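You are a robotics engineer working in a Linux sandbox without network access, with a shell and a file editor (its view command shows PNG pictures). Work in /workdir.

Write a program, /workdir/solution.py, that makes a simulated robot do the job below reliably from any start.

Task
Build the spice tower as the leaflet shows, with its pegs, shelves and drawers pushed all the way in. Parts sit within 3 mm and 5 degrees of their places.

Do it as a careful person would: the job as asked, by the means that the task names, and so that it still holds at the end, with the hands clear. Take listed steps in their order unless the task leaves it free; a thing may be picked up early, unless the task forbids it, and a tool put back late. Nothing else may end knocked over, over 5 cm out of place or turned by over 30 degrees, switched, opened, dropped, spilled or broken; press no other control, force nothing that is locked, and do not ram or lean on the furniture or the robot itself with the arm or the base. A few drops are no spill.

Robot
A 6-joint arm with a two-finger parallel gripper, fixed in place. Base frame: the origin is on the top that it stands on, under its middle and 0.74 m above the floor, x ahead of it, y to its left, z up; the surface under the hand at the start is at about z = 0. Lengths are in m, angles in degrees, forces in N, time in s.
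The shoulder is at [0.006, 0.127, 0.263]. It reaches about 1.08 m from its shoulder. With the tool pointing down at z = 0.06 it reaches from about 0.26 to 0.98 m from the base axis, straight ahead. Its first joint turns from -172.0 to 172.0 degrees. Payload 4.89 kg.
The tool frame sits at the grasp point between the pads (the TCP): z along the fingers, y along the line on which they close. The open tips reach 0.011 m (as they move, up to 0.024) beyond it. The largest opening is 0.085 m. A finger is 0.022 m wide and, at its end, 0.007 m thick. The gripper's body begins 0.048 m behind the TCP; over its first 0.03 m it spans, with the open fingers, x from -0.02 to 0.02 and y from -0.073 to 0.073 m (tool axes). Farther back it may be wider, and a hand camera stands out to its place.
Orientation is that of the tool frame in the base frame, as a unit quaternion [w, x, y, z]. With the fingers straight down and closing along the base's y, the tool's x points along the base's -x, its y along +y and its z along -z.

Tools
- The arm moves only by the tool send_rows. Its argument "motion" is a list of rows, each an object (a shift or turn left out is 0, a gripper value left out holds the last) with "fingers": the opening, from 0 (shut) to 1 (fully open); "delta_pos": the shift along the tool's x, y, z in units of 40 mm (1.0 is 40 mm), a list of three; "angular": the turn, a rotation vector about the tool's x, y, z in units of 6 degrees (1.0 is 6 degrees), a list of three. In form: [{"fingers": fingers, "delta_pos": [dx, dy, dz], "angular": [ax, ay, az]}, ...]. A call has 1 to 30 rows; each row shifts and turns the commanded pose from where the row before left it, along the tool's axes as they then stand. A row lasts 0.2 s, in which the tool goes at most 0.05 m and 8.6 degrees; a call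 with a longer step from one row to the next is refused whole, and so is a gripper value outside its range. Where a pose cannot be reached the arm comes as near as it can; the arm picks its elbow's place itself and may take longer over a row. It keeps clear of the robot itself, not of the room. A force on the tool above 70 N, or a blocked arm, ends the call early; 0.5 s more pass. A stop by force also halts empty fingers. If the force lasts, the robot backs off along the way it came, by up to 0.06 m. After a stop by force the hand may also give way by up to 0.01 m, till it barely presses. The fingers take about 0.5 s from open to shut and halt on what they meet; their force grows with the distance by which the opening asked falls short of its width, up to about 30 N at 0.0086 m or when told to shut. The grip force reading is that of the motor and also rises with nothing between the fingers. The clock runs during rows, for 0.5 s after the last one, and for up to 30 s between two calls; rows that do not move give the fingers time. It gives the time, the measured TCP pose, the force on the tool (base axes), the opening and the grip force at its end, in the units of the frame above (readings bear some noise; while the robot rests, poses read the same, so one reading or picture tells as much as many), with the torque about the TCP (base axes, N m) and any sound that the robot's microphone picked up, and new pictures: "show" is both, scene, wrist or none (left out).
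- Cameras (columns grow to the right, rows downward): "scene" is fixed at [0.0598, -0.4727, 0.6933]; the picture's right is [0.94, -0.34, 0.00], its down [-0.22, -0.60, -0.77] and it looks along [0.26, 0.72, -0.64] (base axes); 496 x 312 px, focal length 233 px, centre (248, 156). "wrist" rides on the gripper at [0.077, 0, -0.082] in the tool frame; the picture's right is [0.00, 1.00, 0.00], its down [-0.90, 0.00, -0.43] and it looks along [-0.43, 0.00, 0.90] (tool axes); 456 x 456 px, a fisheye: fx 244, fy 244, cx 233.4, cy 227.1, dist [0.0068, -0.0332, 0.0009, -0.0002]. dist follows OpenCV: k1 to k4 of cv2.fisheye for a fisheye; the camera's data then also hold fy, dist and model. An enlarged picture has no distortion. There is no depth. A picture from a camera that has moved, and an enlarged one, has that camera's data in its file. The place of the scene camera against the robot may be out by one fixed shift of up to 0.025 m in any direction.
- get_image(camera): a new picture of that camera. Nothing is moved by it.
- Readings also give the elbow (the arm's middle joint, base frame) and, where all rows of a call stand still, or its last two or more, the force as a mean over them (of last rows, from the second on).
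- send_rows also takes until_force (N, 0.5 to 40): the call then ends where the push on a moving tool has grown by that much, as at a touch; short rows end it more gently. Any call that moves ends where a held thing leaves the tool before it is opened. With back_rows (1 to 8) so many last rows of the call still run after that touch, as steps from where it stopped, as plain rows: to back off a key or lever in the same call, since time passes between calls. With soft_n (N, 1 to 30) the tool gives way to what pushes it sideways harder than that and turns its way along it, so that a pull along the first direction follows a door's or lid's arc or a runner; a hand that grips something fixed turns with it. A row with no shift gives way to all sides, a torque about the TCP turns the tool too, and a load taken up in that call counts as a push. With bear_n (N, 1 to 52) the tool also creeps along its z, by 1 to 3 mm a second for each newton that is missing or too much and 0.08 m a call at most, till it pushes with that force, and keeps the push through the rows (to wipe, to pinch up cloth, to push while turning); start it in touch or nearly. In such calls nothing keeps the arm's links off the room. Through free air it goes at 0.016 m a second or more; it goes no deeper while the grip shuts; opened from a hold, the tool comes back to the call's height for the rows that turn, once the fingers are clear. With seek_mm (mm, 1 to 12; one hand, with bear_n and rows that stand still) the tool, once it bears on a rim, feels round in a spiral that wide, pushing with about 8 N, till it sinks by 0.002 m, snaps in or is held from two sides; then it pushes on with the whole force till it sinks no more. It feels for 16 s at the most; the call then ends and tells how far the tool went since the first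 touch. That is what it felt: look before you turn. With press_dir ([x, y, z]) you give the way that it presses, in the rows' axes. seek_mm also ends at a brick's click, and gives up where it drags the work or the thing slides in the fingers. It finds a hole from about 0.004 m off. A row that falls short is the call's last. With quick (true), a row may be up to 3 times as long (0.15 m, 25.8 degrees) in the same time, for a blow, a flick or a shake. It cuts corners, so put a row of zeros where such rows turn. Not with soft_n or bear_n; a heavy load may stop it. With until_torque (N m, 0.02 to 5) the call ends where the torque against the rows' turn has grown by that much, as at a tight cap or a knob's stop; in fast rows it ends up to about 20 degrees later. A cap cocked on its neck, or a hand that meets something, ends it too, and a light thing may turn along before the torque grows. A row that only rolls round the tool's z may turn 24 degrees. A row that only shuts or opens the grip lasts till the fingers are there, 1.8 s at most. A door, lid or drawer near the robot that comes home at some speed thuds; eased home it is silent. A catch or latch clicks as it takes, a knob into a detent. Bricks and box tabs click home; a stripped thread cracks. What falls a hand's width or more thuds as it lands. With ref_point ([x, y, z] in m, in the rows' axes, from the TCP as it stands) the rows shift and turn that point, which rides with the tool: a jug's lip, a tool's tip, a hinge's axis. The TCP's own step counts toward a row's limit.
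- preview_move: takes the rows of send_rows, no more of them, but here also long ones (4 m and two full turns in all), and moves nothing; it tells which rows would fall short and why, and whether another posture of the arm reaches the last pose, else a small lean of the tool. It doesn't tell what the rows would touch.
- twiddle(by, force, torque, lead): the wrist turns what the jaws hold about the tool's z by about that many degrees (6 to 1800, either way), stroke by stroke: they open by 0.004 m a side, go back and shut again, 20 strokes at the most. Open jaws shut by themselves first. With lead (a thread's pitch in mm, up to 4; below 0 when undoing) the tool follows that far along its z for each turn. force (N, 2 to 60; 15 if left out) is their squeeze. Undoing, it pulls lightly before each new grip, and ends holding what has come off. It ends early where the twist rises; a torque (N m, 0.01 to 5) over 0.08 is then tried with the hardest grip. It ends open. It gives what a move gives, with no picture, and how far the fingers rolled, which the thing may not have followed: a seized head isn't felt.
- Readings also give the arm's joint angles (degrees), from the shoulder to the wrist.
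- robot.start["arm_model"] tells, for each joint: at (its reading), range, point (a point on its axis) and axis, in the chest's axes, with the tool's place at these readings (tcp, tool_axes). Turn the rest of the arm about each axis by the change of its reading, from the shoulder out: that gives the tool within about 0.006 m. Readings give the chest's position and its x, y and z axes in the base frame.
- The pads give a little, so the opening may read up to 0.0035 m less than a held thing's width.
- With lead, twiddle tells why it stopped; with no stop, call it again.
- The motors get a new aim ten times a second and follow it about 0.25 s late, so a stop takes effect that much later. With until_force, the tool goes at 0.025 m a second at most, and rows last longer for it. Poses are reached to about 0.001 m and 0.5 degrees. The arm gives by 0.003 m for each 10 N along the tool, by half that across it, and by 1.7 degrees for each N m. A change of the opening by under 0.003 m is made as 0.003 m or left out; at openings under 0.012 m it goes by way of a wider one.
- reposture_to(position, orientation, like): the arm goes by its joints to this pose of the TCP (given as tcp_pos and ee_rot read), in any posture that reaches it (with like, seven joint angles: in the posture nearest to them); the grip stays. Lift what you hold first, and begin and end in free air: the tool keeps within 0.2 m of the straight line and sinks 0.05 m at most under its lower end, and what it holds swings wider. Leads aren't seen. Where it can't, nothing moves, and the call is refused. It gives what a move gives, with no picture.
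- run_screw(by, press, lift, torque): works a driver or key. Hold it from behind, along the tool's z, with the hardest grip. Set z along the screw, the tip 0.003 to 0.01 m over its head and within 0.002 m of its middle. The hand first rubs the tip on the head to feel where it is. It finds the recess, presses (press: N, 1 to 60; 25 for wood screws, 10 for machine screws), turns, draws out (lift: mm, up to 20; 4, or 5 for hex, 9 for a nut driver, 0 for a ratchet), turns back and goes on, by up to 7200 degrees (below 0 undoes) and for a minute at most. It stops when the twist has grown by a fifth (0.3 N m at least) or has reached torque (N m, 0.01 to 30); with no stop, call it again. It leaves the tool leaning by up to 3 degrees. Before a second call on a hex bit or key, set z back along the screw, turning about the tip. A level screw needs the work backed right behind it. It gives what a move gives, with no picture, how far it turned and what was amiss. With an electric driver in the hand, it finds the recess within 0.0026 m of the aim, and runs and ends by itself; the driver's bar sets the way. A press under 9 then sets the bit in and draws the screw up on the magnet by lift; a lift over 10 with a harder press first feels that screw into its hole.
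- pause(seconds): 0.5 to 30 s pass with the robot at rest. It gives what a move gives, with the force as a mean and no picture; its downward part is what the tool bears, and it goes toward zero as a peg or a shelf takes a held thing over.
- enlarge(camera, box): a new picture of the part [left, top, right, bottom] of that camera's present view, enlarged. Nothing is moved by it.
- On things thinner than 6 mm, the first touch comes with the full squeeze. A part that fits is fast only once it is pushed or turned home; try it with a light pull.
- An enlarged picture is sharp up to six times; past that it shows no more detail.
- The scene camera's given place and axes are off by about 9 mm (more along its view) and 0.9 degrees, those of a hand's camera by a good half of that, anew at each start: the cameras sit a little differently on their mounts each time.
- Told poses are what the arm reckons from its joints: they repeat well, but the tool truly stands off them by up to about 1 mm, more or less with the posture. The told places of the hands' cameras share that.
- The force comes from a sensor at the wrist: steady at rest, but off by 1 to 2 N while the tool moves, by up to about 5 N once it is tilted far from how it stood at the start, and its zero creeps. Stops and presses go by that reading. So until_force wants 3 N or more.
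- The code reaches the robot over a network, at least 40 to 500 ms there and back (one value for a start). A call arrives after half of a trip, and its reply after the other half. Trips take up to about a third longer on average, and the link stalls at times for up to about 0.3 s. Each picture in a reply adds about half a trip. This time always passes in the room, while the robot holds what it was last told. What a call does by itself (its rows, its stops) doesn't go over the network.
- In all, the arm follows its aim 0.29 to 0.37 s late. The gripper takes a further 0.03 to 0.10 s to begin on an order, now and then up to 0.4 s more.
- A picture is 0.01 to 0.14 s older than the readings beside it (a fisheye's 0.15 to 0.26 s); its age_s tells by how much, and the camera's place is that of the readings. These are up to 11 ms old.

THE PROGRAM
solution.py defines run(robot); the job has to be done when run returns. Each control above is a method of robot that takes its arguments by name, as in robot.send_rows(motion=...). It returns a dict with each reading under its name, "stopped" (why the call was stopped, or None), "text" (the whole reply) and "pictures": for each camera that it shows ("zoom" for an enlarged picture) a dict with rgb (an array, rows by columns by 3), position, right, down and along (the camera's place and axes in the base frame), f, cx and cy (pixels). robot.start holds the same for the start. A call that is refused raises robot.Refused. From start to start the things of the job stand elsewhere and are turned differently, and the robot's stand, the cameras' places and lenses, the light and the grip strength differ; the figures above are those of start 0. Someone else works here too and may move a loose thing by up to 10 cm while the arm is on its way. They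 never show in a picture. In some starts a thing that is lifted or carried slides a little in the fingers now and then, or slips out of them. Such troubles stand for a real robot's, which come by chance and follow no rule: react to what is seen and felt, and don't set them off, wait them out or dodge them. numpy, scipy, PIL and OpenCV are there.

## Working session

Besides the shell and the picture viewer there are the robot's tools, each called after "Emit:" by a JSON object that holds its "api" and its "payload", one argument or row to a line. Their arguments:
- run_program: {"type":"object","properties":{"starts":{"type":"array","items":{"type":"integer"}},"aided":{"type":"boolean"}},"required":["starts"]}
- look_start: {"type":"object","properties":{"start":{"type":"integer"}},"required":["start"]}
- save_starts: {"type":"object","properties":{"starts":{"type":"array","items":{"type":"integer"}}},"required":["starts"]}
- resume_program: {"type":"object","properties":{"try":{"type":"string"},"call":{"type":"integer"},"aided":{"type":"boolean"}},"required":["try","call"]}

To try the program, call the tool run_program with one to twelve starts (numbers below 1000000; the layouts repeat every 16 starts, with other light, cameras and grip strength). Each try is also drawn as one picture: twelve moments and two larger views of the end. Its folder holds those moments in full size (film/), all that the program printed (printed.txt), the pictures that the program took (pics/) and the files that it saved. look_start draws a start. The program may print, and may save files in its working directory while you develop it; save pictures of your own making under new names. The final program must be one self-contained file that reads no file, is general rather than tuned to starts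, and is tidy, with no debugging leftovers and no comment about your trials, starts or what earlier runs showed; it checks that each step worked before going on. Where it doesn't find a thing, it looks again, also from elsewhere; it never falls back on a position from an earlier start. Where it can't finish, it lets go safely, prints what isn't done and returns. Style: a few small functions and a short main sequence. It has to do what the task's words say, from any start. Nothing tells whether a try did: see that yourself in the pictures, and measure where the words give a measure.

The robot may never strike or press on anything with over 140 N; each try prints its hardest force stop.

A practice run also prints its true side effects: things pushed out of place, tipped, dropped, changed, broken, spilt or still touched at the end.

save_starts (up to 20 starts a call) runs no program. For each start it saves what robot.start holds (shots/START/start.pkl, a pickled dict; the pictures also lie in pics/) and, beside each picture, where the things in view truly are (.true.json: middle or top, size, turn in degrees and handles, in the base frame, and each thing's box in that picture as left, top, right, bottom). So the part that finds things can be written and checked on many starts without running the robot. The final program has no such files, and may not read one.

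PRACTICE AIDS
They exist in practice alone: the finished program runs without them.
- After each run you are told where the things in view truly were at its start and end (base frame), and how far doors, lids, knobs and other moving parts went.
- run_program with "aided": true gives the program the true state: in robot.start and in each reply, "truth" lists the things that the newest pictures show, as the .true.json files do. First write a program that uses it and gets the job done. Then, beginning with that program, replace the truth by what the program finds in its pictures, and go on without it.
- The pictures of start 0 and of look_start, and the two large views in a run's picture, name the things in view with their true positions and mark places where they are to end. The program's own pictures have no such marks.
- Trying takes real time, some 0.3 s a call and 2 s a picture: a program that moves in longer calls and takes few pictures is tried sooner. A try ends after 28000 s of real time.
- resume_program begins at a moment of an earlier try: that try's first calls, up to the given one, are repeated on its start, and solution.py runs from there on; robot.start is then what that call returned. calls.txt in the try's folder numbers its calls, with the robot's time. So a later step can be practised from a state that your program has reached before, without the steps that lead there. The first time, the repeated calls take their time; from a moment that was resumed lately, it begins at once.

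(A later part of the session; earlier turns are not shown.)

```bash
cd /workdir && wc -l src/* dev/*.py && cat src/a_geometry.py src/b_hand.py
```

```text
   126 src/a_geometry.py
    64 src/b_hand.py
   131 src/c_parts.py
   104 src/d_arm.py
   322 src/e_vision.py
    46 src/f_eyes.py
    86 src/g_plan.py
    74 dev/arm0.py
    80 dev/base0.py
    23 dev/e1.py
   107 dev/geo.py
    70 dev/h_job_old.py
    11 dev/leaf.py
    93 dev/lib.py
    10 dev/m.py
     8 dev/meas2.py
    77 dev/measure.py
    24 dev/mont.py
    24 dev/t1.py
    22 dev/t2.py
    13 dev/t3.py
     9 dev/t4.py
    12 dev/t5.py
    24 dev/t6.py
     6 dev/t7.py
     9 dev/truth.py
     4 dev/v1.py
    18 dev/v10.py
     9 dev/v2.py
    17 dev/v3.py
    11 dev/v4.py
     8 dev/v5.py
     8 dev/v6.py
    23 dev/v7.py
    17 dev/v8.py
    15 dev/v9.py
    35 dev/x_collect.py
     1 dev/x_layouts.py
    17 dev/x_log.py
    69 dev/x_phys.py
    27 dev/x_survey.py
  1854 total
"""Builds the spice tower: base, sides, top, pegs, shelves and drawers, in the leaflet's order.

Lengths are in mm and angles in degrees; a pose is a 4 x 4 matrix. Every thing is a union of
convex pieces. That one model serves to find it in the pictures, to measure it on the table and
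in the hand, and to keep the arm clear of it.
"""
import itertools
from dataclasses import dataclass, field, replace
from functools import lru_cache

import cv2
import numpy as np
from numpy.linalg import inv, norm
from scipy.optimize import least_squares
from scipy.spatial import ConvexHull
from scipy.spatial.transform import Rotation


class Setback(Exception):
    """A step did not work out and has to be looked at again."""


# ---------------------------------------------------------------- geometry

def shift(x=0.0, y=0.0, z=0.0):
    pose = np.eye(4)
    pose[:3, 3] = x, y, z
    return pose


def step(change):
    """The pose that a shift and a rotation vector, six numbers, stand for."""
    pose = shift(*change[:3])
    pose[:3, :3] = cv2.Rodrigues(np.radians(np.array(change[3:], float)))[0]
    return pose


def turn(x=0.0, y=0.0, z=0.0):
    return step([0, 0, 0, x, y, z])


def between(start, end):
    """The six numbers that lead from one pose to another, in the axes of the first."""
    change = inv(start) @ end
    return np.r_[change[:3, 3], Rotation.from_matrix(change[:3, :3]).as_rotvec(degrees=True)]


def apply(pose, points):
    return np.asarray(points, float) @ pose[:3, :3].T + pose[:3, 3]


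def unit(vectors):
    return vectors / (norm(vectors, axis=-1, keepdims=True) + 1e-12)


def heading(pose):
    return np.degrees(np.arctan2(pose[1, 0] - pose[0, 1], pose[0, 0] + pose[1, 1]))


def box(*spans):
    """Corners of a box. A span is a half width or a tuple of coordinates."""
    spans = [span if isinstance(span, tuple) else (-span, span) for span in spans]
    return np.array(list(itertools.product(*spans)), float)


def drum(*rings, sides=12):
    """Corners of a body of revolution about z, given as (radius, height) rings."""
    angles = np.arange(sides) * 2 * np.pi / sides
    return np.vstack([np.c_[r * np.cos(angles), r * np.sin(angles), np.full(sides, z)] for r, z in rings])


def hull(*corners):
    return np.vstack(corners)


def pair(*pieces):
    """The pieces together with their copies mirrored in x."""
    return [piece * [side, 1, 1] for piece in pieces for side in (1, -1)]


class Shape:
    """A union of convex pieces, with points and their directions along its true edges."""

    def __init__(self, pieces, spacing):
        hulls = [ConvexHull(piece) for piece in pieces]
        self.pieces = pieces
        self.planes = [np.unique(h.equations.round(6), axis=0) for h in hulls]
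        self.corners = np.vstack(pieces)
        self.low, self.high = self.corners.min(0), self.corners.max(0)
        self.middle, self.radius = (self.low + self.high) / 2, norm(self.high - self.low) / 2
        points, ways = [], []
        for piece, h in zip(pieces, hulls):
            for face, corner in itertools.product(range(len(h.simplices)), range(3)):
                other = h.neighbors[face, corner]
                if other > face and h.equations[face, :3] @ h.equations[other, :3] < 0.9999:
                    a, b = piece[np.delete(h.simplices[face], corner)]
                    count = max(1, round(norm(b - a) / spacing))
                    points += [a + (b - a) * (k + 0.5) / count for k in range(count)]
                    ways += [unit(b - a)] * count
        points, ways = np.array(points), np.array(ways)
        across = unit(np.cross(ways, [0.27, 0.53, 0.8]))
        ring = [points + 0.1 * (np.cos(a) * across + np.sin(a) * np.cross(ways, across))
                for a in np.arange(24) * np.pi / 12 + 0.01]
        filled = (self.distance(np.vstack(ring)) < 1e-4).reshape(24, -1).mean(0)
        true_edge = (abs(filled - 0.5) > 0.06) & (filled < 0.95)
        self.points, self.ways = points[true_edge], ways[true_edge]

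    def distance(self, points):
        """How far the points are outside, at least; negative inside."""
        nearest = np.inf
        for piece, planes in zip(self.pieces, self.planes):
            by_planes = (points @ planes[:, :3].T + planes[:, 3]).max(1)
            by_box = norm(points - points.clip(piece.min(0), piece.max(0)), axis=1)
            nearest = np.minimum(nearest, np.where(by_box > 0, np.maximum(by_planes, by_box), by_planes))
        return nearest

    def hides(self, points, eye, grow):
        """Which of the points the shape, grown by a margin, hides from the eye."""
        hidden = np.zeros(len(points), bool)
        for planes in self.planes:
            slope = (eye - points) @ planes[:, :3].T
            cut = (grow - points @ planes[:, :3].T - planes[:, 3]) / np.where(abs(slope) < 1e-9, 1e-9, slope)
            hidden |= np.where(slope < 0, cut, 0).max(1).clip(0) < np.where(slope >= 0, cut, 1).min(1).clip(max=1)
        return hidden


# ---------------------------------------------------------------- the robot's build

DOWN = turn(y=180)
LENS = shift(77, 0, -82) @ turn(y=-25.5)
SHOULDER = np.array([60.0, 0.0, 263.0])
UPPER_ARM, FOREARM, WRIST_OFFSET, WRIST_LINK, TOOL_LENGTH = 425, 392, 134, 100, 242
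JOINT_RANGES = np.array([[-165, 165], [-45, 105], [10, 155], [-60, 265], [20, 160], [-172, 172]])


def fingertips(width):
    """How far the tips reach beyond the TCP at this opening."""
    return 11 + 0.922 * (np.sqrt(57 ** 2 - (width / 2 - 5) ** 2) - 42.9)


@lru_cache(maxsize=None)
def hand_shape(width, with_camera=True):
    tip, pad = fingertips(width), width / 2
    knuckle = (55 + width * 0.085, -63 - width * 0.28)
    finger = [box((pad, pad + 7), 11, (tip - 37.5, tip)),
              hull(box((pad + 7, pad + 13), 7.5, (tip - 6,)), box((pad + 7, pad + 14), 7.5, (tip - 38,))),
              hull(box((pad + 2, pad + 14), 7.5, (tip - 38,)), box((pad + 2, pad + 32), 7.5, (tip - 57, tip - 46))),
              hull(box((pad + 2, pad + 13), 19.5, (tip - 50, tip - 39)), box((7, 19), 19.5, (-83, -71))),
              hull(box((pad + 19, pad + 32), 13.5, (tip - 57, tip - 46)),
                   box((knuckle[0] - 8, knuckle[0] + 8), 13.5, (knuckle[1] - 8, knuckle[1] + 8)))]
    body = [box(20, 38, (-80, -62)), drum((38, -72), (38, -145)), box((-60, -36), 24, (-175, -105))]
    camera = [hull(box((36,), 8, (-140, -120)), box((76,), 8, (-112, -96))), apply(LENS, box(16, 16, (-32, -5)))]
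    return Shape([piece[:, [1, 0, 2]] for piece in pair(*finger)] + body + camera * with_camera, 6)


def joints_for(pose):
    """The joint angles that put the TCP at the pose, or None if they are out of range."""
    along = pose[:3, 2]
    wrist = pose[:3, 3] - TOOL_LENGTH * along - SHOULDER
    if norm(wrist[:2]) < WRIST_OFFSET + 40:
        return None
    pan = np.arctan2(wrist[1], wrist[0]) - np.arcsin(WRIST_OFFSET / norm(wrist[:2]))
    outward, sideways = np.array([np.cos(pan), np.sin(pan), 0]), np.array([-np.sin(pan), np.cos(pan), 0])
    link = unit(np.cross(along, sideways))
    far, high = (wrist - WRIST_LINK * link) @ outward, wrist[2] - WRIST_LINK * link[2]
    cosine = (far ** 2 + high ** 2 - UPPER_ARM ** 2 - FOREARM ** 2) / (2 * UPPER_ARM * FOREARM)
    elbow = np.arccos(np.clip(cosine, -1, 1))
    lift = np.arctan2(far, high) - np.arctan2(FOREARM * np.sin(elbow), UPPER_ARM + FOREARM * np.cos(elbow))
    joints = np.degrees([pan, lift, elbow, lift + elbow - np.arctan2(-link[2], link @ outward),
                         np.arccos(np.clip(along @ sideways, -1, 1)),
                         np.arctan2(pose[:3, 0] @ np.cross(link, along), -pose[:3, 0] @ link)])
    return joints if ((joints >= JOINT_RANGES[:, 0]) & (joints <= JOINT_RANGES[:, 1])).all() else None


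def arm_frames(joints):
    """The frames of upper arm, forearm, wrist and tool at these joint angles."""
    upper = shift(*SHOULDER) @ turn(z=joints[0]) @ turn(y=joints[1])
    fore = upper @ shift(z=UPPER_ARM) @ turn(y=joints[2])
    wrist = fore @ shift(z=FOREARM) @ turn(y=-joints[3])
    tool = wrist @ shift(WRIST_LINK, WRIST_OFFSET) @ turn(x=90 - joints[4]) @ DOWN @ shift(z=TOOL_LENGTH)
    return upper, fore, wrist, tool @ turn(z=joints[5])


ARM_RODS = [(0, (0, 90, 0), (0, 160, 0), 78), (0, (0, 138, 0), (0, 138, 400), 55),
            (1, (0, 27, 0), (0, 147, 0), 62), (1, (0, 7, 0), (0, 7, 390), 45), (2, (0, -13, 0), (0, 127, 0), 46),
            (2, (-10, 134, 0), (110, 134, 0), 46), (3, (0, 0, -262), (0, 0, -160), 44)]
ARM_BALLS = [(frame, np.linspace(start, end, 2 + int(norm(np.subtract(end, start)) / 30)), radius)
             for frame, start, end, radius in ARM_RODS]
```

```bash
cd /workdir && cat src/c_parts.py src/d_arm.py
```

```text
# ---------------------------------------------------------------- the kit

@dataclass
class Grip:
    pose: np.ndarray    # the tool in the part's frame
    width: float
    opening: float
    final: bool         # the part can be fitted with it; the others only serve to lay it anew


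@dataclass
class Kind:
    shape: Shape
    paint: dict                                 # points on and around it, by their tint
    lies: tuple = ((0, 0, 0),)                  # the turns by which it may be found lying
    grips: list = field(default_factory=list)   # the best first
    entry: tuple = (0, 0, 0)                    # its way from the mouth of its seat to its place
    pushed: float = 0                           # how much of that way may be left to a push
    push_at: tuple = (0, 0, 0)
    rests: list = field(default_factory=lambda: [shift()])   # how it may be let go to lie the right way up
    heights: tuple = (4,)                       # about where it may be found resting


@dataclass(eq=False)
class Thing:
    name: str
    kind: Kind
    pose: np.ndarray = None

    @property
    def middle(self):
        return apply(self.pose, self.kind.shape.middle)


def grips(spot, width, bite, leans, flips=(0,), play=10, final=True):
    """Grips that close along the y of spot, which lies bite deep between the pads.

    Unleaned, the tool comes down the z of spot; unflipped, its camera is towards -x.
    """
    return [Grip(spot @ turn(y=lean) @ turn(z=flip) @ DOWN @ shift(z=bite - fingertips(width)),
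                 width, width + play, final) for lean in leans for flip in flips]


def plate(x, y, z, slot):
    """A plate with the two slots for the sides."""
    return [box(x, (-y, -slot), z), box(x, (slot, y), z), box(26.7, slot, z), *pair(box((39.3, x), slot, z))]


ALONG_X = turn(z=90)
BOTH = (0, 180)

ON_ANY_SIDE = ((90, 0, 0), (-90, 0, 0), (0, 90, 0), (0, -90, 0))

BASE = Kind(Shape(plate(62, 58, (0.7, 26), 25.7), 3),
            {'brown': box((-51, -15, 15, 51), (-46, -15, 15, 46), (26,))},
            grips=grips(shift(z=26) @ ALONG_X, 54, 6, [0], BOTH, play=4), heights=(2,))

SIDE = Kind(Shape([box((-6, 2), 43, (0, 164)), *[box((2, 6), 43, z) for z in ((0, 49), (58, 107), (116, 164))],
                   hull(box(6, 25, (-14.5, 0)), box(4, 23, (-17,))),
                   box(6, 16, (164, 173.6)), box(6, (5.4, 16), (173.6, 184)), box(6, (-16, -5.4), (173.6, 184)),
                   hull(box(6, 16, (184, 195)), box(4, 12, (200,)))], 3),
            {'brown': hull(box((-2,), 43, (10, 35, 70, 95, 130, 155)), box(6, 25, (25, 82, 140)))}, ON_ANY_SIDE,
            [grip for lean in (-45, -55, -35, -65, -75) for edge in BOTH
             for grip in grips(turn(z=edge) @ shift(0, -24, 144) @ ALONG_X, 12, 17.5, [lean])],
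            entry=(0, 0, -17))

TOP = Kind(Shape(plate(58, 52, (0, 9), 16.6) + [drum((6, 9), (6, 22)), drum((6, 21), (11, 24), (11, 34), (7, 38))], 3),
           {'brown': box((-48, -20, 20, 48), (-42, -25, 25, 42), (0, 9))}, ((0, 0, 0),),
           [grip for lean in (0, -15) for yaw in (0, 15, -15)
            for grip in grips(shift(z=29) @ turn(z=yaw), 22, 13, [lean], BOTH, play=20)]
           + [grip for yaw in range(0, 360, 45) for grip in grips(shift(z=29) @ turn(z=yaw), 22, 10, [-30], BOTH, 20, False)],
           entry=(0, 0, -36))

PEG = Kind(Shape([box((-19, -4), 6.6, (0, 17.5)), hull(box((-4, 12), 5, (0, 9)), box((19,), 3.5, (1.5, 7.5)))], 1.5),
           {'black': hull(box((-15, -8), 3, (17.5,)), box((0, 5, 10), 2, (9,)), box((-15, -8), 6.6, (4, 13)), box((0, 5, 10), 5, (4.5,)))},
           ((0, 0, 0), *ON_ANY_SIDE[:2]),
           grips(shift(-17, 0, 9), 14, 6, [0], BOTH, play=12) + grips(shift(-17, 0, 11), 14, 4, [-15], BOTH, play=12)
           + [grip for side in (1, -1) for grip in grips(shift(0, 0, 8) @ turn(x=80 * side) @ ALONG_X, 38, 3, [0], BOTH, 12, False)],
           entry=(23, 0, 0), rests=[shift(), shift(z=2.3) @ turn(x=20), shift(z=2.3) @ turn(x=-20)])

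SHELF = Kind(Shape([box(34, (-46, -38), 4), hull(box(30.7, (-38, 41), 4), box(28.7, (46,), 2))], 3),
             {'pale': box((-22, 0, 22), (-28, 0, 20, 38), 4), 'brown': box((-27, -9, 9, 27), (-42,), 4)}, ((0, 0, 0),),
             grips(shift(0, -39, 0) @ ALONG_X, 68, 7, [-30, -20], play=12) + grips(shift(0, -37, 2) @ ALONG_X, 68, 1, [-22], play=12)
             + grips(shift(0, -10, 0) @ ALONG_X, 61.4, 2.5, [0], BOTH, play=14, final=False),
             entry=(0, 84, 0), pushed=42, push_at=(0, -46, 0), rests=[shift(z=4)], heights=(4, 20))

KNOB = shift(z=16) @ turn(x=-90)
DRAWER = Kind(Shape([box(34, (-38, -30), (0, 48)), *pair(box((23.1, 26.3), (-30, 48), (0, 44.5))),
                     box(23.1, (-30, 48), (0, 4)), hull(box(26.3, (48,), (0, 44.5)), box(24.3, (53.5,), (2, 42.5))),
                     apply(KNOB, drum((4, -48.5), (4, -38))), apply(KNOB, drum((8, -54), (8, -48.5)))], 3),
              {}, ((0, 0, 0), *ON_ANY_SIDE[2:]),
              grips(shift(0, -35, 34) @ ALONG_X, 68, 12, [-35, -25], play=8)
              + grips(shift(0, -34, 34) @ ALONG_X, 68, 12, [0, -15, 15, 30], BOTH, play=8, final=False)
              + grips(shift(0, -34, 38), 8, 8, [0, -20, 20, -35, 35], BOTH, play=14, final=False)
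              + grips(shift(0, 30, 32) @ ALONG_X, 53, 12, [0, 20, 35, -20], BOTH, play=12, final=False),
              entry=(0, 83.5, 0), pushed=36, push_at=(0, -38, 18))

FRONT = hull(box((-28, -14, 0, 14, 28), (-34,), (48,)), box((-26, -16, 16, 26), (-38,), (8, 20)), box(34, (-34,), (8, 24, 40)))
DRAWERS = {colour: replace(DRAWER, paint={colour: FRONT}) for colour in ('green', 'yellow', 'blue')}

SHEET = shift(0, -96, 2) @ turn(x=-30)
LEAFLET = Kind(Shape([apply(SHEET, box(210, (0, 2), (0, 302))), hull(box(195, (-92, 96), (0,)), box(195, (50,), (245,)))], 10),
               {'white': apply(SHEET, hull(box(203, (0,), (8, 100, 200, 294)), box((-120, -40, 40, 120), (0,), (6, 296)))),
                'pale': hull(box((-200, -100, 0, 100, 200), (-112,), (0,)), box(228, (-90,), (0,)),
                             apply(SHEET, box(225, (0,), (100, 200)))),
                'brown': apply(SHEET, hull(box((130, 178), (0,), (42, 98)), box((-150,), (0,), (195,))))},
               grips=grips(SHEET @ shift(0, 1, 290), 2, 15, [0, -20, 20], BOTH, play=34), heights=(0,))

SLAB = box(125, 122.5, (0, 8))
RACK = [SLAB] + [box(x, (y - 15, y + 15), (8, 24)) for x in ((-72, -54), (34, 52)) for y in (40, 92)]
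TRAY = [SLAB, *pair(box((35, 75), (56, 104), (8, 20)))]
BOARDS = {'panel board': Kind(Shape(RACK, 8), {}), 'drawer board': Kind(Shape(TRAY, 8), {})}
PACKED_BOARDS = {
    'panel board': Kind(Shape([SLAB] + [box((-91, 73), (y - 6, y + 6), (8, 94)) for y in (40, 92)], 8),
                        {'white': hull(box(117, (-110, -80, -50, -20, 10, 66, 115), (8,)), box((-80, -40, 0, 40, 80), (-115, 0, 115), (8,))),
                         'brown': box((-80, -50, -20, 10, 40, 65), (40, 92), (94,))}, heights=(0,)),
    'drawer board': Kind(Shape([SLAB, *pair(box((24, 86), (27, 119), (20, 28)))]
                               + [piece + (x, -63, 8) for piece in DRAWER.shape.pieces[:5] for x in (-89, -1)], 8),
                         {'white': hull(box(105, (20, 50, 80, 110), (8,)), box((0,), (30, 60, 90, 115), (8,)), box((50, 80, 115), (-115, -60, 0), (8,))),
                          'pale': box((-72, -38, 38, 72), (50, 80, 108), (28,))},
                         heights=(0,))}

STAND = Kind(Shape([box((-135, 155), (-220, 155), (0, 100)), box((-135, -65), (-210, -140), (100, 1200))], 100), {})

PLAN = [('side', SIDE, shift(-33, 0, 26)), ('side', SIDE, shift(33, 0, 26) @ turn(z=180)),
        ('top', TOP, shift(z=190)),
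        ('peg', PEG, shift(-35, 0, 200)), ('peg', PEG, shift(35, 0, 200) @ turn(z=180)),
        ('shelf', SHELF, shift(0, -5, 79.5)), ('shelf', SHELF, shift(0, -5, 137.5)),
        *[(f'{colour} drawer', DRAWERS[colour], shift(0, -13, z)) for colour, z in zip(DRAWERS, (27.5, 84.5, 142.5))]]


# ---------------------------------------------------------------- moving

class Arm:
    """Moves the tool clear of the things it knows of, and keeps track of what it holds."""

    def __init__(self, robot):
        self.robot, self.reply = robot, robot.start
        self.aim = self.pose
        self.things = [Thing('stand', STAND, shift())]
        self.load = self.hold = None    # the held thing and its pose in the tool frame

    @property
    def pose(self):
        pose = shift(*np.multiply(self.reply['tcp_pos'], 1000))
        pose[:3, :3] = Rotation.from_quat(np.roll(self.reply['ee_rot'], -1)).as_matrix()
        return pose

    @property
    def width(self):
        return self.reply['grip_width'] * 1000

    def clearance(self, pose, width=None, ignore=None, laden=False):
        """The least gap between the robot at this tool pose and the things, safety margins taken off."""
        joints = joints_for(pose)
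        if joints is None:
            return -np.inf
        hand = hand_shape(round(self.width if width is None else width))
        frames = arm_frames(joints)
        points = [apply(pose, hand.points)] + [apply(frames[k], centres) for k, centres, _ in ARM_BALLS]
        margins = [0.5 + 0.06 * (hand.high[2] - hand.points[:, 2])] + [np.full(len(c), r + 15) for _, c, r in ARM_BALLS]
        if laden and self.load:
            points.append(apply(pose @ self.hold, self.load.kind.shape.points[::3]))
            margins.append(np.zeros(len(points[-1])))
        points, margins = np.vstack(points), np.concatenate(margins)
        gap = min(50, (points[:, 2] - margins).min())
        for thing in self.things:
            if thing.pose is not None and thing not in (ignore, self.load):
                shape, local = thing.kind.shape, (points - thing.pose[:3, 3]) @ thing.pose[:3, :3]
                near = norm(local - local.clip(shape.low, shape.high), axis=1) - margins < max(gap, 0.1)
                if near.any():
                    gap = min(gap, (shape.distance(local[near]) - margins[near]).min())
        return gap

    def follow(self, poses, rest=2, **options):
        """Sends the poses as rows and rests for some more. False if the motion was stopped on the way."""
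        poses = [*poses, *[poses[-1]] * rest]
        for rows in np.array_split(poses, -(-len(poses) // 30)):
            changes = [between(a, b).round(4) for a, b in zip([self.aim, *rows], rows)]
            self.reply = self.robot.send_rows(
                motion=[{'delta_pos': list(c[:3] / 40), 'angular': list(c[3:] / 6)} for c in changes], **options)
            self.aim = self.pose if self.reply['stopped'] else rows[-1]
            if self.reply['stopped']:
                return False
        return True

    def slide(self, goal, speed=100, **options):
        """Goes straight to the goal, at the speed in mm/s."""
        change = between(self.aim, goal)
        count = int(max(norm(change[:3]) * 5 / speed, norm(change[3:]) / 5)) + 1
        return self.follow([self.aim @ step(change * (k + 1) / count) for k in range(count)], **options)

    def travel(self, goal):
        """Goes to the goal on the lowest way that is well clear of everything."""
        enough = min(self.clearance(self.aim, laden=True), self.clearance(goal, laden=True), 33) - 3
        best, best_gap = None, min(enough, 0)
        for height in (0, 100, 170, 240, 310, 380, 450, 520):
            way = joint_way([self.aim, raised(self.aim, height), raised(goal, height), goal])
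            gap = min((self.clearance(pose, laden=True) for pose in way), default=-np.inf)
            if gap > best_gap:
                best, best_gap = way, gap
            if gap >= enough:
                break
        if best is None:
            raise Setback('there is no clear way for the arm')
        if not self.follow(best):
            raise Setback(f"the arm was stopped on its way: {self.reply['stopped']}")

    def fingers(self, opening):
        self.reply = self.robot.send_rows(motion=[{'fingers': min(opening / 85, 1)}])


def raised(pose, height):
    """The pose lifted to the height, and drawn in towards the shoulder as far as it needs to be."""
    lifted = shift(z=max(0, height - pose[2, 3])) @ pose
    inward = unit((SHOULDER - pose[:3, 3]) * [1, 1, 0])
    options = (shift(*inward * distance) @ lifted for distance in range(0, 300, 25))
    return next((option for option in options if joints_for(option) is not None), pose)


def joint_way(poses):
    """Tool poses, a row apart, along straight lines in joint space; it starts and ends gently."""
    knots = [joints_for(pose) for pose in poses]
    if any(knot is None for knot in knots):
        return []
    joints = np.vstack([np.linspace(a, b, 2 + int(abs(b - a).max() / 6)) for a, b in zip(knots, knots[1:])])
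    tools = [arm_frames(q)[3] for q in joints]
    changes = np.array([between(a, b) for a, b in zip(tools, tools[1:])])
    effort = np.r_[0, np.cumsum(np.maximum(norm(changes[:, :3], axis=1) / 42, norm(changes[:, 3:], axis=1) / 7.2))]
    paces = np.ones(int(effort[-1]) + 3)
    paces[[0, -1]] = 0.5
    marks = np.cumsum(paces) / paces.sum() * effort[-1]
    return [arm_frames([np.interp(mark, effort, column) for column in joints.T])[3] for mark in marks]
```

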